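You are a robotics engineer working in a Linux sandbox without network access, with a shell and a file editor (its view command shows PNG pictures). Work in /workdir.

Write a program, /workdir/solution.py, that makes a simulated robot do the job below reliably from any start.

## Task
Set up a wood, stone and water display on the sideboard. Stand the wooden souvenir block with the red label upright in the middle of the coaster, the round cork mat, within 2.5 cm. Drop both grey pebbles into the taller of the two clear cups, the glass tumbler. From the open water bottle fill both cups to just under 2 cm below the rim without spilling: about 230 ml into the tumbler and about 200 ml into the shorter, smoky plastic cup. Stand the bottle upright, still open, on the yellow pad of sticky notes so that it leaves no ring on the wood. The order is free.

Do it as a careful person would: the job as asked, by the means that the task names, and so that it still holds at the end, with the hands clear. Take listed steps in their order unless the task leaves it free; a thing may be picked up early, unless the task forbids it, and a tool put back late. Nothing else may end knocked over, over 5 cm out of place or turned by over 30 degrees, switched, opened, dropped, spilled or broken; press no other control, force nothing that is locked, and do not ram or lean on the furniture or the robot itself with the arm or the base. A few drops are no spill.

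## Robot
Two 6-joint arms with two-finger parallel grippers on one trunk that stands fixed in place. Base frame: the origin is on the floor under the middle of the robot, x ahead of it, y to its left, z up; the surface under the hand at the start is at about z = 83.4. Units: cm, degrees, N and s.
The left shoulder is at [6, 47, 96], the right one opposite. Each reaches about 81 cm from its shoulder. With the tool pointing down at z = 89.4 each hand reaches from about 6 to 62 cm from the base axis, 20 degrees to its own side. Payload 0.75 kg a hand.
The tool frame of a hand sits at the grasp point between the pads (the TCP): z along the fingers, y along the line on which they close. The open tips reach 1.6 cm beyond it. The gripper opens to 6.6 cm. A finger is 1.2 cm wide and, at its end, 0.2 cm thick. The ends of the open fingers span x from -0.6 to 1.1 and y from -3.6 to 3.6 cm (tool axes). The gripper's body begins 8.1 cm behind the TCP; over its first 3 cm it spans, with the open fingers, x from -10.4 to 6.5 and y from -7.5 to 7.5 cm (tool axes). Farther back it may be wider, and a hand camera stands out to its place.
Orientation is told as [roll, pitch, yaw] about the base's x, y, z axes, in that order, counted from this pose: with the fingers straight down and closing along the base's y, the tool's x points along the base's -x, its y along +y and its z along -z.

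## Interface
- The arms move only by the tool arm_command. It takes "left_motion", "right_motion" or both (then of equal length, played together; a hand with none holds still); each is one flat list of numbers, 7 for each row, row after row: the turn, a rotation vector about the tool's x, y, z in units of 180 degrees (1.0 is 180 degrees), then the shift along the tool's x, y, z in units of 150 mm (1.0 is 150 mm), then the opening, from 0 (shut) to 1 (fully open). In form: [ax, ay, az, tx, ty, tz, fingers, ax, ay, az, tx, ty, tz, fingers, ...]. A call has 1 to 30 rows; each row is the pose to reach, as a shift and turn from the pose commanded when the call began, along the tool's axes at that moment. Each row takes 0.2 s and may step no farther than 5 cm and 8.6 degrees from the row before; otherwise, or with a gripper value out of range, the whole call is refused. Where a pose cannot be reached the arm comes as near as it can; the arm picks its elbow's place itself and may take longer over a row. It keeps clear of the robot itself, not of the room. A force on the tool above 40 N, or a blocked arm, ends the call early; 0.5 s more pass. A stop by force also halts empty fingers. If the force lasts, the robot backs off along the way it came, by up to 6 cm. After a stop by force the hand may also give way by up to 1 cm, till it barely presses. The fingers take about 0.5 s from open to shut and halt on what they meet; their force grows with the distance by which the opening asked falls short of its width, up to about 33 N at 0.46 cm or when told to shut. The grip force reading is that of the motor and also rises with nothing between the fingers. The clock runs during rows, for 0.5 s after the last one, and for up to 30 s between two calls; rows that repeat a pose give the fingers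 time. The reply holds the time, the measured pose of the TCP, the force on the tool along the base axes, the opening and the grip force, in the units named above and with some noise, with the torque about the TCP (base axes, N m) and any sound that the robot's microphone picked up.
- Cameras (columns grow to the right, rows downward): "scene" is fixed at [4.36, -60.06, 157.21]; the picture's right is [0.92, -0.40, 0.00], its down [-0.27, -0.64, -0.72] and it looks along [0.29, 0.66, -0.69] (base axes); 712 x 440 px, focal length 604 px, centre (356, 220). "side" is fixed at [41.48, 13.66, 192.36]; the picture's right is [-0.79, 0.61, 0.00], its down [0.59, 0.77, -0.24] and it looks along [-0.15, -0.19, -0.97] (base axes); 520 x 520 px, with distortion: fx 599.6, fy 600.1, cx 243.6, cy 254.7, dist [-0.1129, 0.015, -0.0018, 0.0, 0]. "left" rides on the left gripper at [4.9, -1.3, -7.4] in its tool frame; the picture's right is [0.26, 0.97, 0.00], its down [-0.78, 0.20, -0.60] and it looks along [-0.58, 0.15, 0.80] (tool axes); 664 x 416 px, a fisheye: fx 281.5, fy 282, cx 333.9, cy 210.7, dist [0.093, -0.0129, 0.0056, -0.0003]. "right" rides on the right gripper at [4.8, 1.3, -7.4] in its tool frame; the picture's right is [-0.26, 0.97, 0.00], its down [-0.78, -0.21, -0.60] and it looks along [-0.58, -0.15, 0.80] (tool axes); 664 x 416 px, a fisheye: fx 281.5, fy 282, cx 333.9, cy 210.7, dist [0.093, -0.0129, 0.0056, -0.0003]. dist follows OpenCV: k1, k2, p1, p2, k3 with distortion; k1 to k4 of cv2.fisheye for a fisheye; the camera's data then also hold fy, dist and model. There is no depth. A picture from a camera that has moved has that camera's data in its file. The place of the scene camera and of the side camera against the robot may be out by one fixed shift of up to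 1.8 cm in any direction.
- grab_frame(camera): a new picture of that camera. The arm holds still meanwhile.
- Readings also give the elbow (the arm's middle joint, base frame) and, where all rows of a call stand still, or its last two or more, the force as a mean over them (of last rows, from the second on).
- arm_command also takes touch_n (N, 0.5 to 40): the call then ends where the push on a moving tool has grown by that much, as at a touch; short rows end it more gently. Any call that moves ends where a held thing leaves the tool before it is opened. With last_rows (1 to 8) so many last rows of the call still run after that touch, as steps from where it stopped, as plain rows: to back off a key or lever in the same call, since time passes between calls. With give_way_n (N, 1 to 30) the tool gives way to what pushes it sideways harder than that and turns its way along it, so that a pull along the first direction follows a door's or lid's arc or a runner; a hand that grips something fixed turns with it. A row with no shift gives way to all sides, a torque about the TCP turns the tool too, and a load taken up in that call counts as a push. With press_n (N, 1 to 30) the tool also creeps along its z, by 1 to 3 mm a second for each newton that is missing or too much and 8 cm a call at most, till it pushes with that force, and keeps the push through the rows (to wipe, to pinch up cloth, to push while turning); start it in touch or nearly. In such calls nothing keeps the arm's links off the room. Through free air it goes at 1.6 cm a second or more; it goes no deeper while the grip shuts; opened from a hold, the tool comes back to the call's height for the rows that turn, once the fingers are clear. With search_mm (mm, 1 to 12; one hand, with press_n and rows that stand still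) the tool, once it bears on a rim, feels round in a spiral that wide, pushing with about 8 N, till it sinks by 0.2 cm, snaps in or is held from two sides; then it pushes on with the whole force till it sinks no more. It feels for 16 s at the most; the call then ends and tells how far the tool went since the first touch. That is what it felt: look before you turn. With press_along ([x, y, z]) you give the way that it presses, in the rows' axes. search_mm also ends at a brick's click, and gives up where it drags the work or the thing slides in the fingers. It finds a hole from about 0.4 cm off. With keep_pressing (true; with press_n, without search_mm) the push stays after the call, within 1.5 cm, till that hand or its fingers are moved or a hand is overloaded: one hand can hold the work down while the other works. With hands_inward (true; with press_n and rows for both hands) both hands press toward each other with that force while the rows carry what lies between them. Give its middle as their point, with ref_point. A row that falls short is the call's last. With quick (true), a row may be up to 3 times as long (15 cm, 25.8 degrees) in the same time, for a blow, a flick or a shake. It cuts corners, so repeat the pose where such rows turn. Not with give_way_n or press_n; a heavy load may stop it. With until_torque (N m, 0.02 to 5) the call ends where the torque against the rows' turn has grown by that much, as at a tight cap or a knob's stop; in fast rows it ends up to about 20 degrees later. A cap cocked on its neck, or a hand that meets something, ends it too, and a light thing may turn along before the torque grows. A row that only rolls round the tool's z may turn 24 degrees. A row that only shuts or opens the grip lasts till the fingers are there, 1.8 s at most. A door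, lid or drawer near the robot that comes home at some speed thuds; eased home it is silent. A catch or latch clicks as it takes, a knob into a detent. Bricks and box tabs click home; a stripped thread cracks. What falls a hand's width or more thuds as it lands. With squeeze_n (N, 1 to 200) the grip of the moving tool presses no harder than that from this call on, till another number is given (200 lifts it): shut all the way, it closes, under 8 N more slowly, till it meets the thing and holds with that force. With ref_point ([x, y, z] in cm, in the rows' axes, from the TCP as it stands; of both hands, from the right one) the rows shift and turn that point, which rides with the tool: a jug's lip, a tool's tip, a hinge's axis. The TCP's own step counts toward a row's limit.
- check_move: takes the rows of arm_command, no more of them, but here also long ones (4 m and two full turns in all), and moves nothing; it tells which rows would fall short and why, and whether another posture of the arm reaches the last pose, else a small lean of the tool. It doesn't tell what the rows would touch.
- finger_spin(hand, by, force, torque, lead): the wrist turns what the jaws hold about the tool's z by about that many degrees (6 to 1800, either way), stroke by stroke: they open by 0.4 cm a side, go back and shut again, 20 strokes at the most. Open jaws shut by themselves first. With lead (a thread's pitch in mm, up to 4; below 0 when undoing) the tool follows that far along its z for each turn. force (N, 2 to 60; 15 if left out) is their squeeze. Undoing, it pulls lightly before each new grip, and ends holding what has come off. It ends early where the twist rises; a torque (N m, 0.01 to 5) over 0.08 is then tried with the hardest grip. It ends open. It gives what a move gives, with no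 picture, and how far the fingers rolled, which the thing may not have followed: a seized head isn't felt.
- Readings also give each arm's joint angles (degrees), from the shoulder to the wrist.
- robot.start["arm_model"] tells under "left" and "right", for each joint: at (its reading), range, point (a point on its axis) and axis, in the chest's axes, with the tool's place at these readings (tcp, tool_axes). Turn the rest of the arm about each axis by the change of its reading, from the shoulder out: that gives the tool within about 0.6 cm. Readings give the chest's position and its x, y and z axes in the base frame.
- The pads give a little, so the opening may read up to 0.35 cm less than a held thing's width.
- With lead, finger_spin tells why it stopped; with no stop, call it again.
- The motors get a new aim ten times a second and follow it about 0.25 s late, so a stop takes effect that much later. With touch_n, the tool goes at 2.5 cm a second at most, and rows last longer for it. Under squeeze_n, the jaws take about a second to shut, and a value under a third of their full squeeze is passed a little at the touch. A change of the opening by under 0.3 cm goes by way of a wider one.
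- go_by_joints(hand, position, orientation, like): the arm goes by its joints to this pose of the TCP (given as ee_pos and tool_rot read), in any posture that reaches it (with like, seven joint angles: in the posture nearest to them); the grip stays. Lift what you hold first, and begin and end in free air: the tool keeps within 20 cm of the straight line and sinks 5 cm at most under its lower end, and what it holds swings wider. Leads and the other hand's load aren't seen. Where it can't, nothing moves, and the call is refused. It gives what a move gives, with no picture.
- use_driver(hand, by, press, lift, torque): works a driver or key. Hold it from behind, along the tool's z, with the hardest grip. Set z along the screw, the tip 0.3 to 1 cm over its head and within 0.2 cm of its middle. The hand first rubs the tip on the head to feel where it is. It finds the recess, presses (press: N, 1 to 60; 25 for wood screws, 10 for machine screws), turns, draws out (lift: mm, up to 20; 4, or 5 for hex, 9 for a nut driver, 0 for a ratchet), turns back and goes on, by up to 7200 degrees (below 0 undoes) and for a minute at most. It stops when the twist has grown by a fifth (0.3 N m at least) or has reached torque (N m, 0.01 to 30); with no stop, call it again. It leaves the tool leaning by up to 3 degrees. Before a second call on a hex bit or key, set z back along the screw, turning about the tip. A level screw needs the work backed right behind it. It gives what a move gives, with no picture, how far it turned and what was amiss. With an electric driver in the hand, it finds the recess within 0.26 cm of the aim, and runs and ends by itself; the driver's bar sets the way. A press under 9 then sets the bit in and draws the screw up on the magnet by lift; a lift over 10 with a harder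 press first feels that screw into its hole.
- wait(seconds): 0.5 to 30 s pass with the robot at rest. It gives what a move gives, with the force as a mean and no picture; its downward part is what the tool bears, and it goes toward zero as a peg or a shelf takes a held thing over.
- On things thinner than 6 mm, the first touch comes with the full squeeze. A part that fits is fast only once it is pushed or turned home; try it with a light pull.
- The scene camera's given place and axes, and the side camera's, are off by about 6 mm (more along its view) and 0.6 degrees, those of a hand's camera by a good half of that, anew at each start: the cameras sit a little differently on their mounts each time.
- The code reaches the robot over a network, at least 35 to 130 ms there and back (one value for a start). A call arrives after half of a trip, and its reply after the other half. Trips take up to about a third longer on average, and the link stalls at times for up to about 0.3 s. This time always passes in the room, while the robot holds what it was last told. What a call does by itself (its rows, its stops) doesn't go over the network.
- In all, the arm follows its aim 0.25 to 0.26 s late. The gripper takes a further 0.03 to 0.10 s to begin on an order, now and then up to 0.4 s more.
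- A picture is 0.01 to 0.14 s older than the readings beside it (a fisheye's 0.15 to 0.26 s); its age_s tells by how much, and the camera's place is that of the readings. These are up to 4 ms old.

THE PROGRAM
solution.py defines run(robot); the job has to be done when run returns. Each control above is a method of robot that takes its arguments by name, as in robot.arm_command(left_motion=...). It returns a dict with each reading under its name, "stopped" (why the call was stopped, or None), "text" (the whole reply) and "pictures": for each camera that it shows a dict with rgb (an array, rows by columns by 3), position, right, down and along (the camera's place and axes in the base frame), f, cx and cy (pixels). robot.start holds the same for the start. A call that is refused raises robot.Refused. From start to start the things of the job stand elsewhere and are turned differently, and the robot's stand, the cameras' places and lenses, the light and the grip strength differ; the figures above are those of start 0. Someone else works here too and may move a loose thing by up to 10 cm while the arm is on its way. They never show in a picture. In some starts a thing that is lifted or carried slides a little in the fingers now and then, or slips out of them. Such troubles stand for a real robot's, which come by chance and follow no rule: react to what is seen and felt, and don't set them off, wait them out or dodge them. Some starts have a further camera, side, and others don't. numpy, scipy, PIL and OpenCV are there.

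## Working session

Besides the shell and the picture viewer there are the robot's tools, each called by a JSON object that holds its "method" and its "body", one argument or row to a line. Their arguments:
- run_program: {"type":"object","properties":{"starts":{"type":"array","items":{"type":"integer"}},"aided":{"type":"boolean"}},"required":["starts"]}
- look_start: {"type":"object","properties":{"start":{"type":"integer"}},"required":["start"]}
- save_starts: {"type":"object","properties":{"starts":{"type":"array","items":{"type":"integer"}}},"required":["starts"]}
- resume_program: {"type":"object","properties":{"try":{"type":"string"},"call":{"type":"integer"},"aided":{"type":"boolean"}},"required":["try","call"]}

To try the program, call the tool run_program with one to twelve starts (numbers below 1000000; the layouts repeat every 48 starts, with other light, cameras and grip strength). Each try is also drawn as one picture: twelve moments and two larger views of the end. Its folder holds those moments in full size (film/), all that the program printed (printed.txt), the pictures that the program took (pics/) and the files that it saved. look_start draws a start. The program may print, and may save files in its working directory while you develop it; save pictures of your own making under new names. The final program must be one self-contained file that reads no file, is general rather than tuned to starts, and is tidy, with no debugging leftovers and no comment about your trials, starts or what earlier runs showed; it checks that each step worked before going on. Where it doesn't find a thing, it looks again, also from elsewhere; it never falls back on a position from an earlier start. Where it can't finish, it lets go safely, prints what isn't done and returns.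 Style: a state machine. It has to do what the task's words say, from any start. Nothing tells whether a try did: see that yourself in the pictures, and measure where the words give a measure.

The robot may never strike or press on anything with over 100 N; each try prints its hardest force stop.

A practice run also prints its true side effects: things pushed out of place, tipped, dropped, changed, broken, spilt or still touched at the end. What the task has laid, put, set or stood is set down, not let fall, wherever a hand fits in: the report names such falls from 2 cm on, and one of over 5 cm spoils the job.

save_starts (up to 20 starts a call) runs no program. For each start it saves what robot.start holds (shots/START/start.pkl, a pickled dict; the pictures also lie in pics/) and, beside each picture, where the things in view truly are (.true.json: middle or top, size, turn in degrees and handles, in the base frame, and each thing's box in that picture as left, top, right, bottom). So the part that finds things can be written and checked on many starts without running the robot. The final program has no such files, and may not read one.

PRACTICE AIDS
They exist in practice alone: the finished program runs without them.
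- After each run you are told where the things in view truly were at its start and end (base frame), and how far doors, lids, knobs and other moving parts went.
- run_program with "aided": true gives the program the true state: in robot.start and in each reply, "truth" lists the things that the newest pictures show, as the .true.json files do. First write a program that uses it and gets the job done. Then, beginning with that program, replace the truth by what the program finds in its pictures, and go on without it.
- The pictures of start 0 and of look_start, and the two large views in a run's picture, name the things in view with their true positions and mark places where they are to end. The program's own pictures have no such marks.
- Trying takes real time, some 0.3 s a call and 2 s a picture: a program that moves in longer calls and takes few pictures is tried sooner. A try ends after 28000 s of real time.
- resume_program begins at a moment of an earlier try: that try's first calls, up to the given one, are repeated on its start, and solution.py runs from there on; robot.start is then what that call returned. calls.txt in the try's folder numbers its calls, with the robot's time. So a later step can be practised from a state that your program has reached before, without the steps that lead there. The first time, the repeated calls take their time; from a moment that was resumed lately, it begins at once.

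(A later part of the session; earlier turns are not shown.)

```bash
cd /workdir && cat src/00_head.py src/60_hand.py
```

```text
"""Set up the wood, stone and water display on the sideboard.

All lengths are in cm and all places in the robot's base frame.
"""
import copy
import itertools

import cv2
import numpy as np
from scipy.optimize import least_squares
from scipy.sparse.csgraph import dijkstra
from scipy.spatial.transform import Rotation

TABLE, TABLE_DEPTH = 83.4, 33.0
AHEAD, UP = np.array([1.0, 0.0, 0.0]), np.array([0.0, 0.0, 1.0])
TOOL_DOWN = np.diag([-1.0, 1.0, -1.0])
FULL_OPENING, FULL_SQUEEZE = 6.6, 200
CHANCE = np.random.default_rng(0)


# ---------------------------------------------------------------- geometry

def unit(v):
    v = np.asarray(v, float)
    return v / (np.linalg.norm(v, axis=-1, keepdims=True) + 1e-12)


def turn(rotvec):
    """Rotation matrices of rotation vectors (radians)."""
    return Rotation.from_rotvec(np.array(rotvec, float)).as_matrix()


def turn_of(matrix):
    """Rotation vectors (radians) of rotation matrices."""
    return Rotation.from_matrix(matrix).as_rotvec()


def heading_vector(degrees):
    return np.array([np.cos(np.radians(degrees)), np.sin(np.radians(degrees)), 0.0])


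def heading_of(v):
    return float(np.degrees(np.arctan2(v[1], v[0])))


def tilt_of(axes):
    return float(np.degrees(np.arccos(min(axes[2, 2], 1.0))))


def tool_axes(heading, dip, roll=0.0):
    """Axes of a tool that points to a heading, dips below the level and is rolled about itself."""
    angles = np.stack(np.broadcast_arrays(heading, 90.0 + np.asarray(dip), roll), -1)
    return Rotation.from_euler("ZYZ", angles, degrees=True).as_matrix()


def on_table(xy, height=0.0):
    return np.insert(np.asarray(xy, float)[..., :2], 2, TABLE + height, axis=-1)


def flat_distance(a, b):
    return float(np.hypot(a[0] - b[0], a[1] - b[1]))


def polyline(corners, spacing, closed=False):
    """Points and tangents along the straight pieces between corners."""
    corners = np.asarray(corners, float)
    if closed:
        corners = np.vstack([corners, corners[:1]])
    points, tangents = [], []
    for a, b in zip(corners[:-1], corners[1:]):
        count = max(2, int(round(np.linalg.norm(b - a) / spacing)))
        points.append(a + (b - a) * ((np.arange(count) + 0.5) / count)[:, None])
        tangents.append(np.tile(unit(b - a), (count, 1)))
    return np.vstack(points), np.vstack(tangents)


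def circle(radius, height, count):
    """Points and tangents of a level circle round the z axis."""
    a = (np.arange(count) + 0.5) * 2 * np.pi / count
    return (np.c_[radius * np.cos(a), radius * np.sin(a), np.full(count, float(height))],
            np.c_[-np.sin(a), np.cos(a), np.zeros(count)])


def joined(*parts):
    return tuple(np.concatenate(column, axis=-2) for column in zip(*parts))


# ---------------------------------------------------------------- a hand

HELD_DOUBT = (0.03, 0.4, 0.1, 0.02)


def reading_axes(angles):
    return Rotation.from_euler("xyz", angles, degrees=True).as_matrix() @ TOOL_DOWN


def lengths_along(places, axes, step, swing):
    """The running length of a row of poses, in steps of so many cm or degrees."""
    turns = np.degrees(np.linalg.norm(turn_of(axes[1:] @ np.swapaxes(axes[:-1], 1, 2)), axis=1))
    return np.r_[0, np.cumsum(np.maximum(np.linalg.norm(np.diff(places, axis=0), axis=1) / step, turns / swing) + 1e-6)]


class Hand:
    """One arm, moved by its true joint angles: the readings plus the offsets that the survey finds."""

    def __init__(self, robot, side):
        self.robot, self.side = robot, side
        self.offsets = np.zeros(6)
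        self.note(robot.start)
        self.aim = self.readings.copy()
        self.target = self.readings.copy()
        self.opening = FULL_OPENING
        self.load, self.grip, self.held_width = None, None, 0.0
        self.way_out, self.way_in, self.halted = [], [], False
        camera, axes = Camera(robot.start["pictures"][side]), reading_axes(robot.start[side + "_tool_rot"])
        self.told_mount = camera.posed(axes.T @ (camera.place - robot.start[side + "_ee_pos"]), axes.T @ camera.axes)
        self.mount = calibrate_mount(self.told_mount, robot.start["pictures"][side]["rgb"])

    def note(self, reply):
        self.time = float(reply["t"])
        self.readings = np.radians(np.delete(reply[self.side + "_joint angles"], 2))
        self.width = float(reply[self.side + "_grip_width"])
        self.force = np.array(reply[self.side + "_wrist_force"], float)

    @property
    def joints(self):
        return self.readings + self.offsets

    @property
    def bend(self):
        return 1 if self.joints[4] > 0 else -1

    @property
    def pose(self):
        return forward(self.side, self.joints)[:2]

    @property
    def goal(self):
        return forward(self.side, self.target)[:2]

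    @property
    def heading(self):
        return heading_of(self.goal[1][:, 2])

    @property
    def body(self):
        return Body(self.side, self.width, placed_balls(self.load, *self.grip) if self.load else NO_BALLS)

    @property
    def room(self):
        return self.body.room(self.joints)

    def grasp(self, name, origin, axes, width, forces):
        """Shut the fingers on a thing at a pose, with the first force that brings them within a range of widths."""
        for force in forces:
            self.set_fingers(0.0, squeeze_n=force)
            if self.width < width[1]:
                break
        if not width[0] < self.width < width[1]:
            raise Trouble(f"the fingers found no hold on the {name}")
        tcp, tool = self.pose
        self.load, self.grip, self.held_width = name, (tool.T @ (origin - tcp), tool.T @ axes), self.width
        self.way_in, self.way_out = self.way_out, []

    def release(self):
        """Open the fingers, from a pebble only a little, as they may be inside the tumbler."""
        opening = FULL_OPENING if self.load in LOAD_BALLS else self.held_width + 1.0
        self.load = None
        self.set_fingers(opening)

    @property
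    def holds(self):
        return self.load is not None and self.width > 0.6 * self.held_width

    def tool_for(self, origin, axes):
        """The tool poses that bring the held thing to these poses."""
        tool = axes @ self.grip[1].T
        return origin - tool @ self.grip[0], tool

    def held_pose(self):
        tcp, tool = self.pose
        return tcp + tool @ self.grip[0], tool @ self.grip[1]

    @property
    def tilt(self):
        return tilt_of(self.held_pose()[1])

    def check_grip(self, view):
        """Learn from a view how the held thing has slid in the fingers. The other hand's tells only a large swing."""
        own = view.side == self.side
        tcp, tool = (view.tcp, view.tool) if own else self.pose
        origin, axes = tcp + tool @ self.grip[0], tool @ self.grip[1]
        frames = [(tcp + swing @ (origin - tcp - slide * axes[:, 2]), swing @ axes)
                  for swing in turn(span(0.28, 0.07)[:, None] * tool[:, 1]) for slide in np.arange(-0.8, 2.5, 0.4)]
        poses = grid(span(1.2, 0.3), span(1.2, 0.3), [0.0])
        score, origin, axes = best_fit(SHAPES[self.load], view, frames, poses, tcp, HELD_DOUBT)
        swing = turn_of(tool.T @ axes @ self.grip[1].T)[1]
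        if score > LEAST_CLOSE_LIKENESS[self.load] and own:
            self.grip = tool.T @ (origin - tcp), tool.T @ axes
        elif score > LEAST_CLOSE_LIKENESS[self.load] and abs(swing) > 0.15:
            self.grip = about(1, swing) @ self.grip[0], about(1, swing) @ self.grip[1]

    def command(self, aims, **options):
        """One call through these joint aims."""
        place, axes, _ = forward(self.side, self.aim)
        places, turns, _ = forward(self.side, aims)
        rows = np.c_[turn_of(axes.T @ turns) / np.pi, (places - place) @ axes / 15,
                     np.full(len(aims), self.opening / FULL_OPENING)]
        reply = self.robot.arm_command(**{self.side + "_motion": rows.ravel().tolist()}, **options)
        self.note(reply)
        self.aim = aims[-1]
        stop = reply["stopped"] or ("a pose was out of reach" if "out of reach" in reply["text"] else None)
        if stop:
            self.aim, self.target, self.halted = self.readings.copy(), self.joints, True
            raise Trouble(f"the {self.side} arm stopped: {stop}")
        if self.load and not self.holds:
            raise Trouble(f"the {self.load} slipped out of the fingers")

    def follow(self, path, step=4.5, swing=8.0, keep_trim=True):
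        """Move smoothly along true joint angles by at most so many cm and degrees a row."""
        trim = self.aim - self.target + self.offsets
        path = np.vstack([self.target, path])
        fading = np.ones(len(path)) if keep_trim else np.linspace(1, 0, len(path))
        aims = path - self.offsets + trim * fading[:, None]
        length = lengths_along(*forward(self.side, aims)[:2], step, swing)
        calls = int(np.ceil(1.4 * length[-1] / 28))
        rows = int(np.ceil(1.4 * length[-1] / calls))
        time = np.arange(1, rows + 1) / rows
        eased = time - 0.35 * np.sin(2 * np.pi * time) / (2 * np.pi)
        for call in range(calls):
            marks = (call + eased) / calls * length[-1]
            self.target = np.array([np.interp(marks[-1], length, joint) for joint in path.T])
            self.command(np.array([np.interp(marks, length, joint) for joint in aims.T]).T)

    def solve(self, place, axes):
        joints, spare = inverse(self.side, place, axes, self.bend)
        if spare.min() < -3:
            raise Trouble(f"the {self.side} arm cannot reach there")
        return joints

    def line(self, place, axes=None, **pace):
        """Move the tool straight to a pose."""
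        start, start_axes = self.goal
        share = np.linspace(0, 1, 21)[1:, None]
        turns = turn(share * turn_of((start_axes if axes is None else axes) @ start_axes.T))
        self.follow(self.solve(start + share * (place - start), turns @ start_axes), **pace)

    def shift(self, by, **pace):
        self.line(self.goal[0] + by, **pace)

    def catch_up(self, share):
        """Let the next move make up for a share of what the soft joints trail behind their target."""
        self.target = self.target + share * np.clip(self.joints - self.target, -0.04, 0.04)

    def settle(self, within=0.2, tries=4):
        target, (goal, goal_axes) = self.target, self.goal
        for _ in range(tries):
            place, axes = self.pose
            if np.linalg.norm(place - goal) < within and np.linalg.norm(turn_of(axes @ goal_axes.T)) < within / 14:
                break
            self.catch_up(0.8)
            self.follow(target[None], step=0.8)

    def touch_down(self, place, axes, early):
        """Lower the tool until its fingertips or its load bear lightly, at a place or up to so much above it.

        The joints' friction also holds the tool for a while, so a halt well above the place has to last longer.
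        """
        self.line(place + (early + 0.4) * UP, axes, step=1.0)
        friction, height, stuck = max(self.force[2], 7.0), early, 0.0
        self.settle(0.3, 2)
        while height > -4.0:
            before = np.array([self.pose[0][2], forward(self.side, self.aim)[0][2]])
            self.catch_up(0.3)
            self.line(place + height * UP, axes)
            sunk, pushed = before - [self.pose[0][2], forward(self.side, self.aim)[0][2]]
            stuck = 0.0 if sunk > 0.6 * pushed else stuck + pushed - sunk
            enough = np.interp(self.pose[0][2] - place[2], [0.6, 1.6], [0.7, 2.8])
            if (stuck > enough and self.force[2] > 7.5) or (stuck > 0.2 and self.force[2] > friction + 9):
                self.shift(min(stuck, 1.6) * UP)
                return
            height -= 0.25 if stuck else 0.4
        raise Trouble(f"the {self.side} hand found nothing to bear on")

    def ease(self):
        """Take the push off the fingertips, which the joints' friction keeps up, so that they can slide."""
        height = self.pose[0][2]
        for _ in range(7):
            if self.force[2] > -5.0 and self.pose[0][2] < height + 0.1:
                self.shift((0.3 if self.force[2] > 6 else 0.15) * UP)

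    def rise(self, height, obstacles):
        """Go straight up to a height over the sideboard, or as far as the arm and the room allow."""
        place, axes = self.goal
        places = place + np.arange(1.0, TABLE + height - place[2])[:, None] * UP
        if len(places):
            joints, spare = inverse(self.side, places, np.broadcast_to(axes, places.shape + (3,)), self.bend)
            floor = min(obstacles.gap(self.body, self.target), 2.0) - 0.3
            fine = np.cumprod((spare > 3) & (obstacles.gap(self.body, joints) > floor)).astype(bool)
            if fine.any():
                self.follow(joints[fine], step=2.0)

    def back_out(self):
        """Leave by the steps that were laid down, and get round each corner before going on."""
        while self.way_out:
            self.line(*self.way_out.pop(0), step=1.5)
            if self.way_out:
                self.settle(0.5)

    def travel(self, joints, obstacles):
        """Take the empty hand to a posture by a clear way."""
        same_bend = joints[4] * self.bend > 0

        def solve(q):
            return q, np.minimum(spare_of(q), np.degrees(q[..., 4] * self.bend - 0.15) if same_bend else 90.0)

        path = Route(self.body, obstacles, (self.target, joints), solve, np.radians([14, 14, 14, 16, 20, 20])).path()
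        straight = np.flatnonzero(np.abs(path[:, 4]) < 0.2)
        if not same_bend:
            first, last = max(straight[0] - 1, 0), min(straight[-1] + 1, len(path) - 1)
            self.follow(path[:first + 1], keep_trim=False)
            self.take_posture(path[last])
            path = path[last:]
        self.follow(path, keep_trim=False)

    def take_posture(self, joints):
        """Go by the joints: this passes the straight wrist, which rows cannot, and makes the commanded pose known."""
        aim = joints - self.offsets
        place, axes, _ = forward(self.side, aim)
        reply = self.robot.go_by_joints(
            hand=self.side, position=place.tolist(), like=np.insert(np.degrees(aim), 2, 0.0).tolist(),
            orientation=Rotation.from_matrix(axes @ TOOL_DOWN).as_euler("xyz", degrees=True).tolist())
        self.note(reply)
        if reply["stopped"] or np.abs(self.readings - aim).max() > 0.15:
            self.aim, self.target, self.halted = self.readings.copy(), self.joints, True
            raise Trouble(f"the {self.side} arm did not take its posture")
        self.aim, self.target, self.halted = aim, joints, False

    def route_to(self, joints, obstacles):
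        """A clear and low way for the held thing to a posture, which tilts it no further than it is at either end."""
        def state_of(q):
            tcp, tool, _ = forward(self.side, q)
            thing = tool @ self.grip[1]
            lean = np.cross(UP, thing[:, 2])
            tilt = unit(lean) * np.arctan2(np.linalg.norm(lean), thing[2, 2])
            yaw = np.radians(heading_of((turn(-tilt) @ thing)[:, 0]))
            return np.r_[tcp, (tilt @ about(2, yaw))[:2], yaw]

        def solve(states):
            tilts = turn((states[..., 3:] * [1, 1, 0]).reshape(-1, 3)).reshape(states.shape[:-1] + (3, 3))
            return inverse(self.side, states[..., :3], about(2, states[..., 5]) @ tilts @ self.grip[1].T, self.bend)

        start = end = state_of(self.target)
        for between in np.linspace(self.target, joints, 12):
            last, end = end, state_of(between)
            end[5] = last[5] + (end[5] - last[5] + np.pi) % (2 * np.pi) - np.pi
        return Route(self.body, obstacles, (start, end), solve, np.array([5, 5, 5, 0, 0, 0.25]), self.load).path()

    def set_fingers(self, opening, **options):
        """Open or shut the fingers and wait until they are at rest."""
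        if opening != self.opening or options:
            self.opening, before = opening, -1.0
            while abs(self.width - before) > 0.06 and abs(self.width - opening) > 0.1:
                before = self.width
                self.command(np.array([self.aim] * 2), **options)

    def rest(self, seconds):
        self.command(np.array([self.aim] * max(round((seconds - 0.5) / 0.2), 1)))

    def look(self, still=True):
        """A picture, by default after the arm has come to rest."""
        if still:
            self.rest(0.7)
        return self.view_of(self.robot.grab_frame(camera=self.side)["pictures"][self.side])

    def view_of(self, picture):
        camera = Camera(picture)
        tool = camera.axes @ self.told_mount.axes.T
        readings = inverse(self.side, camera.place - tool @ self.told_mount.place, tool, self.bend)[0]
        mask = finger_mask(self.mount, self.width, 4)
        view = View(self.side, readings, self.mount, np.ascontiguousarray(picture["rgb"]), mask)
        view.locate(self.offsets)
        return view
```

```bash
cd /workdir && cat src/90_job.py
```

```text
# ---------------------------------------------------------------- the job

# Poses high over the sideboard: x, y and z of the TCP, and the tool's heading and dip.
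HOMES = {"left": (24, 44, 117, 0, 85), "right": (26, -46, 117, 0, 85)}
SURVEYS = (
    {"right": [(28, -46, 116, 0, 85), (28, -30, 116, 0, 85), (28, -14, 116, 0, 85), (26, -5, 113, 12, 78),
               (36, -14, 113.5, 2, 85), (37, -26, 115, 0, 88), (36, -41, 115, 0, 88)],
     "left": [(26, 30, 116, 0, 85), (26, 14, 116, 0, 85), (26, 5, 113, -12, 78)]},
    {"right": [(20, -38, 113, 15, 80), (20, -20, 113, 0, 80), (31, -11, 113, -30, 85), (35, -34, 113, 30, 85)],
     "left": [(20, 22, 113, 0, 80), (20, 5, 113, -20, 80), (31, 10, 113, -30, 85)]},
)
PATIENCE, WATCHER_SLACK = 5, 0.045
# Each task's wording, the thing that it moves and the thing that it needs for that.
TASKS = {"block": ("stand the block on the coaster", "block", "coaster"),
         "pebble 1": ("drop one pebble into the tumbler", "pebble 1", "tumbler"),
         "pebble 2": ("drop the other pebble into the tumbler", "pebble 2", "tumbler"),
         "tumbler": ("fill the tumbler", "bottle", "tumbler"),
         "cup": ("fill the plastic cup", "bottle", "cup"),
         "bottle": ("stand the bottle on the pad", "bottle", "pad")}
# The point of a thing that is to stand on the middle of its support, and how far off it may be.
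ANCHORS = {"block": (BLOCK_ANCHOR, 1.5), "bottle": (np.zeros(3), 1.2)}


def pose_of(values):
    return np.array(values[:3], float), tool_axes(*values[3:])


class Job:
    """A state machine: each state is a method that returns the next one."""

    def __init__(self, robot):
        self.robot = robot
        self.left, self.right = self.hands = Hand(robot, "left"), Hand(robot, "right")
        self.scene, self.water = Scene(), Water()
        self.views, self.surveys = [], list(SURVEYS)
        self.tasks, self.task, self.doubted, self.misses = list(TASKS), None, None, []
        self.failures = dict.fromkeys([None, *TASKS], 0)
        self.pours = dict.fromkeys(RIMS, 0)
        self.pour_way = self.gauge = self.side_error = None

    def run(self):
        state = self.survey
        while state:
            try:
                state = state()
            except (Trouble, ValueError, self.robot.Refused) as trouble:
                print(f"Trouble: {trouble}.")
                self.failures[self.task] += 1
                state = self.recover if self.failures[self.task] < 2 * PATIENCE else None
        for task in self.tasks:
            print(f"Not done: {TASKS[task][0]}.")

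    # -------------------------------------------------------- means that the states share

    def other(self, hand):
        return self.left if hand is self.right else self.right

    def holder_of(self, name):
        return next((hand for hand in self.hands if hand.load == name), None)

    def standing(self, *without):
        """The places of the things that no hand holds."""
        return self.scene.without(self.left.load, self.right.load, *without)

    def obstacles(self, hand, *without):
        return Obstacles(self.standing(*without), self.other(hand).room, self.doubted)

    def go_home(self, hand):
        home = inverse(hand.side, *pose_of(HOMES[hand.side]), 1)[0]
        if not hand.load and np.abs(hand.target - home).max() > 0.15:
            hand.travel(home, self.obstacles(hand))

    def uncovered(self, view, name):
        """A view for finding a thing, without what is being carried and, for a flat thing, what may stand over it."""
        flat = SHAPES[kind_of(name)].middle[2] < 1
        for cover in ("block", "bottle", "tumbler"):
            holder = self.holder_of(cover)
            if cover != name and (holder or (flat and cover in self.scene.places)):
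                view = view.hiding(cover, *(holder.held_pose() if holder else self.scene.frame(cover)))
        return view

    def find(self, name, reaches=(0, 13, 13, 20, 30, 30)):
        """Look for a thing from one place after another, each time within a reach. Gives the views, if it is found."""
        views, guess = [], self.scene.places[name]
        for reach in reaches:
            eyes, places = [view.camera.place for view in views], self.standing() | {name: guess}
            options = [(viewpoint(hand, name, places, self.other(hand).room, [70, 60, 80, 50, 40], [30, 36, 42, 49, 55],
                                  eyes, self.doubted), hand) for hand in self.hands if not hand.load]
            choice, hand = min(options, key=lambda option: option[0].cost)
            self.post(hand, choice, name)
            views.append(self.uncovered(hand.look(), name))
            guess, sure = self.scene.refind(name, views, reach, len(views) < 4) if reach else (guess, False)
            if sure:
                self.scene.places[name] = guess
                return views
        return None

    def missed_from(self, name):
        """The places from which a camera has missed a thing that was then found just where it had been."""
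        return [eye for place, eye in self.misses if flat_distance(place, self.scene.places[name]) < 2.2]

    def confirm(self, name, view, slack=0.0):
        """A thing's origin and axes in a view. It is trouble if it is not where the move was planned for.

        Where the thing has proved hard to see, a fainter likeness will do.
        slack: so much difference for each cm of range is put down to the seeing hand, if the other one is to act.
        """
        seen = self.scene.spot(name, self.uncovered(view, name), strictness=0.87 ** len(self.missed_from(name)))
        known = self.scene.frame(name)[0]
        slack *= np.linalg.norm(view.camera.place - known)
        if seen is None or flat_distance(seen[0], known) > 2.2 + slack / 2:
            self.doubted = name
            self.misses.append((known, view.camera.place))
            raise Trouble(f"the {name} is not where it was")
        share = 1 - slack / max(flat_distance(seen[0], known), slack, 0.01)
        self.scene.put(name, known + share * (seen[0] - known), seen[1])
        return seen

    def watch_pose(self, hand, name, room):
        """A pose from which a hand sees a thing while the other arm fills a room, and has not missed it before."""
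        return viewpoint(hand, name, self.standing(), np.vstack([room, self.other(hand).room]),
                         [52, 45, 60, 36], [22, 26, 30, 35, 40, 46, 52], self.missed_from(name))

    def post(self, hand, choice, name):
        hand.set_fingers(FULL_OPENING)
        if np.abs(choice.or_trouble(f"look at the {name}").joints[0] - hand.target).max() > 0.01:
            hand.travel(choice.joints[0], self.obstacles(hand))

    def carry(self, hand, place, axes, step=2.0, swing=5.0):
        """Take the held thing to a tool pose. The other arm goes home if it is in the way."""
        path = hand.route_to(hand.solve(place, axes), Obstacles(self.standing(), vague=self.doubted))
        if (Obstacles({}, self.other(hand).room).distance(hand.body.centres(path)) - hand.body.radii).min() < 3.0:
            self.go_home(self.other(hand))
        hand.follow(path, step, swing)

    def hover(self, hand, choice):
        """Bring the held thing over its support, and look at both. Gives the middle of the support's top."""
        watcher, (support, height) = self.other(hand), SUPPORTS[hand.load]
        self.carry(hand, choice.places[0] + HOVER * UP, choice.axes[0])
        hand.settle(0.4)
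        room = Body(hand.side, FULL_OPENING).room(choice.joints)
        self.post(watcher, self.watch_pose(watcher, support, room), support)
        view = watcher.look()
        self.confirm(support, view, WATCHER_SLACK)
        hand.check_grip(view if hand.load == "block" else hand.look())
        return on_table(self.scene.places[support], height)

    def set_down(self, hand, origin, axes, way_out):
        """Stand the held thing at a pose, let go and leave by steps from there."""
        name, (place, tool) = hand.load, hand.tool_for(origin, axes)
        hand.touch_down(place, tool, 2.4)
        self.scene.put(name, *hand.held_pose())
        hand.way_out = [(hand.pose[0] + step, tool) for step in way_out]
        hand.release()
        hand.back_out()

    def tip(self, tilt, swing):
        """Tilt the bottle over the cup, and reckon what runs out meanwhile."""
        hand, name = self.right, self.task
        tilts = np.linspace(tilt_of(hand.goal[1] @ hand.grip[1]), tilt, 8)[1:]
        before, then = hand.tilt, hand.time
        hand.catch_up(0.5)
        hand.follow(hand.solve(*pouring_poses(hand.grip, name, self.scene.places[name], self.pour_way, tilts)), swing=swing)
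        self.water.run(name, (before, hand.tilt), hand.time - then)

    def pebble_is_in(self, view=None):
        """Whether a view from above shows one more pebble in the tumbler than have been dropped before."""
        if not view:
            eye = viewpoint(self.right, "tumbler", self.standing(), self.left.room, [85, 75], [20, 24, 28])
            self.post(self.right, eye, "tumbler")
        still_out = sum(kind_of(task) == "pebble" for task in self.tasks)
        return self.scene.pebbles_inside(view or self.right.look()) > 2 - still_out

    def read_level(self, calm):
        scores = self.gauge.scores(self.left.look(still=False), self.right.room)
        self.water.weigh(self.task, self.gauge.levels, scores, calm)

    # -------------------------------------------------------- states that look and decide

    def survey(self):
        """Photograph the sideboard from above with both hands, calibrate the arms and find the things."""
        self.views = self.views or [hand.view_of(self.robot.start["pictures"][hand.side]) for hand in self.hands]
        poses = self.surveys.pop(0)
        self.left.line(*pose_of(HOMES["left"]))
        for hand in (self.right, self.left):
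            for values in poses[hand.side]:
                hand.line(*pose_of(values))
                self.views.append(hand.look())
            hand.line(*pose_of(HOMES[hand.side]))
        for hand, offsets in zip(self.hands, calibrate_arms(self.views).values()):
            hand.target, hand.offsets = hand.target + offsets - hand.offsets, offsets
        self.scene.survey(self.views)
        missing = [name for name in (*NEEDED, "chest", "wall") if name not in self.scene.places]
        if missing:
            print(f"Not seen: {', '.join(missing)}.")
        return self.survey if missing and self.surveys else self.choose

    def choose(self):
        """Take up the next task that is open and has not failed too often."""
        self.task = next((task for task in self.tasks if self.failures[task] < PATIENCE
                          and all(name in self.scene.places for name in TASKS[task][1:])), None)
        thing = self.task and TASKS[self.task][1]
        if any(hand.load not in (None, thing) for hand in self.hands):
            self.task = None
            return self.put_back
        if not self.task:
            return self.finish
        if not self.holder_of(thing):
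            return {"block": self.pick_block, "pebble": self.pick_pebble, "bottle": self.pick_bottle}[kind_of(thing)]
        return {"block": self.place_block, "pebble": self.drop_pebble, "tumbler": self.aim_bottle,
                "cup": self.aim_bottle, "bottle": self.place_bottle}[kind_of(self.task)]

    def recover(self):
        """Come to a safe pose after trouble, and look for what is not where it was thought to be."""
        for hand in self.hands:
            if hand.load and not hand.holds:
                self.doubted, hand.way_out = hand.load, []
                self.scene.put(hand.load, *hand.held_pose())
                hand.release()
            if hand.load == "bottle" and hand.tilt > POUR_TILTS[0] + 5 and self.task in RIMS:
                self.tip(POUR_TILTS[0], 6.0)
            if not hand.load and hand.opening == 0:
                hand.set_fingers(PEBBLE_OPENING if kind_of(self.task or "block") == "pebble" else FULL_OPENING)
            hand.back_out()
            if (self.doubted and hand.load in (None, *LOAD_BALLS)) or hand.halted:
                hand.rise(29.0 if self.doubted == "bottle" else 22.0, Obstacles(self.standing(self.doubted),
                                                                               self.other(hand).room))
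            if hand.halted and hand.load not in LOAD_BALLS:
                hand.take_posture(hand.target)
        if self.doubted and self.failures[self.task] < PATIENCE and not self.find(self.doubted):
            if kind_of(self.doubted) != "pebble" or not self.pebble_is_in():
                raise Trouble(f"the {self.doubted} is not to be seen")
            self.tasks.remove(self.doubted)
            del self.scene.places[self.doubted]
        self.doubted = None
        return self.survey if self.surveys and not self.scene.places else self.choose

    def check_stand(self):
        """See that the thing that was set down stands on the middle of its support."""
        name = self.task
        support, (anchor, tolerance) = SUPPORTS[name][0], ANCHORS[name]
        views = self.find(name)
        if not views:
            raise Trouble(f"the {name} is not to be seen")
        if not any(self.scene.spot(support, self.uncovered(view, support)) for view in views):
            self.find(support, (0, 13))
        origin, axes = self.scene.frame(name)
        if flat_distance(origin + axes @ anchor, self.scene.places[support]) > tolerance:
            raise Trouble(f"the {name} is not in the middle of the {support}")
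        self.tasks.remove(name)
        return self.choose

    def put_back(self):
        """Return a held thing to where it was taken from, to give it up or to take it anew."""
        hand = self.left if self.left.load else self.right
        frame = self.scene.frame(hand.load)
        place, tool = hand.tool_for(*frame)
        self.carry(hand, place + HOVER * UP, tool)
        self.set_down(hand, *frame, [back - place for back, _ in hand.way_in])
        return self.choose

    def finish(self):
        for hand in self.hands:
            self.go_home(hand)

    # -------------------------------------------------------- the block

    def pick_block(self):
        pose, spot = self.scene.places["block"], on_table(self.scene.places["coaster"], COASTER_HEIGHT)
        obstacles = Obstacles(self.scene.without("block", "coaster"))
        choice, hand = min(((block_pick(hand, pose, spot, obstacles), hand) for hand in self.hands),
                           key=lambda option: option[0].cost)
        choice.or_trouble("grasp the block")
        self.go_home(self.other(hand))
        hand.set_fingers(FULL_OPENING)
        hand.travel(choice.joints[0], self.obstacles(hand))
        for back in (4.5, 0.0):
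            origin, axes = self.confirm("block", hand.look())
            place, tool, width, _ = (column[choice.values] for column in block_grasps(self.scene.places["block"]))
            place = place + (origin[2] - TABLE) * UP
            hand.way_out = [(place - STAND_OFF * tool[:, 2], tool)]
            hand.line(place - back * tool[:, 2], tool, step=1.5)
            hand.settle()
        hand.grasp("block", origin, axes, (width - 0.7, width + 0.7), [FULL_SQUEEZE])
        hand.shift(HOVER * UP, step=1.0)
        hand.settle(0.5)
        return self.place_block

    def place_block(self):
        hand = self.holder_of("block")
        yaw = np.radians(heading_of(hand.held_pose()[1][:, 0]))
        choice = block_set_down(hand, hand.grip, on_table(self.scene.places["coaster"], COASTER_HEIGHT), yaw,
                                Obstacles(self.standing("coaster")), (hand.bend,))
        if not choice.has_room:
            self.failures["block"] += 1
            return self.put_back
        middle, axes = self.hover(hand, choice), about(2, choice.values)
        self.set_down(hand, middle - axes @ BLOCK_ANCHOR, axes, choice.places[1:] - choice.places[0])
        return self.check_stand

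    # -------------------------------------------------------- the pebbles

    def pick_pebble(self):
        hand, name = self.right, self.task
        choice = pebble_pick(hand, self.scene.places[name], Obstacles(self.scene.without(name)), self.missed_from(name))
        if choice.cost > 30 and "bottle" in self.tasks and self.failures["bottle"] < PATIENCE and "pad" in self.scene.places:
            if pebble_pick(hand, self.scene.places[name], Obstacles(self.scene.without(name, "bottle"))).cost < 30:
                self.tasks.sort(key=lambda task: task != "bottle")
                return self.choose
        choice.or_trouble("grasp the pebble")
        self.go_home(self.left)
        hand.set_fingers(PEBBLE_OPENING)
        hand.travel(choice.joints[0], self.obstacles(hand))
        tool = choice.axes[0]
        for _ in range(2):
            origin, axes = self.confirm(name, hand.look())
            off, near, _, place, _ = pebble_way(origin, tool)
            hand.way_out = [(near, tool), (off, tool)]
            hand.line(near, tool, step=1.5)
            hand.settle(0.3, 2)
        hand.touch_down(place, tool, 0.8)
        hand.ease()
        return self.pinch_pebble

    def pinch_pebble(self):
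        """Bring the narrow fingertips abreast of the pebble's middle and shut them gently, or it would shoot out."""
        hand, name = self.right, self.task
        wanted = PEBBLE_HEIGHT / 2 * UP - pebble_way(np.zeros(3), hand.goal[1])[3]
        for tries_left in (3, 2, 1, 0):
            view = hand.look(still=False)
            origin, axes = self.confirm(name, view)
            sight = view.camera.pixels(origin + PEBBLE_HEIGHT / 2 * UP)
            error = view.camera.ground(sight, view.tcp[2] + wanted[2] - TABLE) - view.tcp - wanted
            along, across = (error @ view.tool)[:2]
            if (abs(along) < 0.17 and abs(across) < 0.6) or not tries_left:
                break
            hand.shift(error * min(1.0, 0.7 / np.linalg.norm(error)))
            hand.rest(0.7)
        hand.grasp(name, origin, axes, (1.0, 3.2), [7, 14, 25])
        hand.shift(HOVER * UP, step=1.0)
        return self.drop_pebble

    def drop_pebble(self):
        hand, name = self.right, self.task
        choice = pebble_drop(hand, self.scene.places["tumbler"], Obstacles(self.standing("tumbler")))
        self.carry(hand, choice.or_trouble("reach into the tumbler").places[0], choice.axes[0], swing=7.0)
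        tool = choice.axes[0]
        for back in (3.5, 0.0):
            origin = self.confirm("tumbler", hand.look())[0]
            place = origin + (TUMBLER_RIM[0] - 0.8) * UP - tool @ [0.45, 0, 0]
            hand.way_out = [(place - STAND_OFF * tool[:, 2], tool)]
            hand.line(place - back * tool[:, 2], tool, step=1.2)
            hand.settle(0.3)
        hand.release()
        self.scene.put(name, origin, np.eye(3))
        hand.back_out()
        return self.check_pebble

    def check_pebble(self):
        """See the pebble in the tumbler, or else make sure that it does not lie beside it."""
        name = self.task
        if not self.pebble_is_in(self.right.look()) and self.find(name, (0, 0, 13)):
            raise Trouble("the pebble fell beside the tumbler")
        del self.scene.places[name]
        self.tasks.remove(name)
        return self.choose

    # -------------------------------------------------------- the bottle

    def bottle_pick(self):
        """The grasp that suits the bottle's place and all that is still to be done with it."""
        places, obstacles, options = self.scene.places, Obstacles(self.scene.without("bottle")), []
        for dip, bend in itertools.product((10, 20), (1, -1)):
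            grip = bottle_grip(dip)
            later = [pour_choice(grip, name, places[name], obstacles, bend)
                     for name in RIMS if name in self.tasks and name in places]
            if "pad" in places:
                later.append(bottle_stand(grip, on_table(places["pad"], PAD_HEIGHT), obstacles, bend))
            ahead = sum(choice.costs_from(STAND_YAWS) for choice in later)
            options.append(bottle_stand(grip, self.scene.frame("bottle")[0], obstacles, bend, np.minimum(ahead / 2, 60)))
        return min(options, key=lambda choice: choice.cost).or_trouble("grasp the bottle")

    def pick_bottle(self):
        """The fingers hardly span the bottle, so they come in at its cone and slide down.

        Where the hand meets the bottle tells how far the arm errs when it comes from the side.
        """
        hand, choice, known = self.right, self.bottle_pick(), self.scene.frame("bottle")[0]
        self.go_home(self.left)
        hand.set_fingers(FULL_OPENING)
        hand.travel(choice.joints[-1], self.obstacles(hand))
        tool, outward = choice.axes[0], unit(choice.places[2] - choice.places[1])
        for back, height in ((4.5, CONE_HEIGHT), (0.0, CONE_HEIGHT), (0.0, 14.5)):
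            origin, axes = self.confirm("bottle", hand.look())
            cone = origin + CONE_HEIGHT * axes[:, 2]
            hand.way_out = [(cone + back * outward, tool), (cone + STAND_OFF * outward, tool)]
            hand.line(origin + height * axes[:, 2] + back * outward, tool, step=1.2)
            hand.settle(0.4 if back else 0.12)
        hand.line(origin + GRASP_HEIGHT * axes[:, 2], step=0.5)
        hand.settle(0.2, 2)
        self.side_error = 0.8 * np.clip(origin - known, -1.3, 1.3) * [1, 1, 0]
        if "bottle" not in self.tasks:
            self.tasks.append("bottle")
        axes = axes @ about(2, choice.values - self.scene.places["bottle"][2])
        self.scene.put("bottle", origin, axes)
        hand.grasp("bottle", origin, axes, (5.4, 6.4), [FULL_SQUEEZE])
        hand.shift(HOVER * UP, step=0.8)
        hand.settle(0.5)
        return self.choose

    def aim_bottle(self):
        """Bring the bottle's lip over a cup, from a side that leaves the other hand a good view of the level."""
        hand, name, others = self.right, self.task, self.standing()
        hand.check_grip(hand.look())
        options = []
        for _ in range(4):
            ways = [choice.values[0] for choice, _ in options]
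            choice = pour_choice(hand.grip, name, others[name], Obstacles(others), hand.bend, ways, hand.heading)
            options.append((choice, self.watch_pose(self.left, name, hand.body.room(choice.joints[[0, 2, 4, 5]]))))
        choice, eye = min(options, key=lambda option: option[0].cost + option[1].cost)
        self.pour_way = choice.or_trouble(f"pour into the {name}").values
        self.post(self.left, eye, name)
        self.confirm(name, self.left.look(), WATCHER_SLACK)
        self.carry(hand, choice.places[0], choice.axes[0], step=1.5, swing=3.5)
        hand.settle(0.4)
        hand.check_grip(hand.look())
        self.post(self.left, eye, name)
        view = self.left.look()
        self.gauge = Gauge(name, view, *self.confirm(name, view, WATCHER_SLACK))
        self.water.doubt_tilt()
        return self.pour

    def pour(self):
        """Keep a thin stream running, which dwindles as the level nears its mark.

        A ruffled surface may deceive, so a long pour ends short of the mark, for a look at the calm water.
        """
        hand, name, water = self.right, self.task, self.water
        short = PAUSE_SHORT if water.missing(name) > 2 * PAUSE_SHORT else 0.0
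        self.pours[name] += 1
        self.tip(max(water.tilt_for(1.5) - 2, POUR_TILTS[0]), 3.0)
        for count in range(1, 61):
            missing = water.missing(name, 0.7) - short
            if missing < 3:
                break
            self.tip(min(water.tilt_for(np.clip(missing / 3, 5.5, 15)), hand.tilt + 2.5), 8.0)
            if count % (3 if missing > 70 else 2) == 0 and water.running(name) and water.missing(name, 0.7) > short + 8:
                self.read_level(calm=False)
        self.tip(hand.tilt - 14, 8.0)
        self.tip(POUR_TILTS[0], 4.0)
        return self.check_level

    def check_level(self):
        """Read the level once the water is calm, and top the cup up if it is short and the bottle is not empty."""
        name, water = self.task, self.water
        self.right.rest(0.9)
        self.read_level(calm=True)
        if water.missing(name) > 7 and self.pours[name] < PATIENCE and np.median(water.content) > 5:
            return self.pour
        if abs(water.missing(name)) < 20:
            self.tasks.remove(name)
        else:
            print(f"The {name} has {-water.missing(name):+.0f} ml against its mark.")
            self.failures[name] = PATIENCE
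        return self.choose

    def place_bottle(self):
        hand = self.right
        choice = bottle_stand(hand.grip, on_table(self.scene.places["pad"], PAD_HEIGHT), Obstacles(self.standing()),
                              hand.bend, turning(STAND_YAWS, hand.heading)).or_trouble("stand the bottle on the pad")
        middle = self.hover(hand, choice) + self.side_error
        self.set_down(hand, middle, about(2, choice.values), choice.places[1:] - choice.places[0])
        return self.check_stand


def run(robot):
    Job(robot).run()
```

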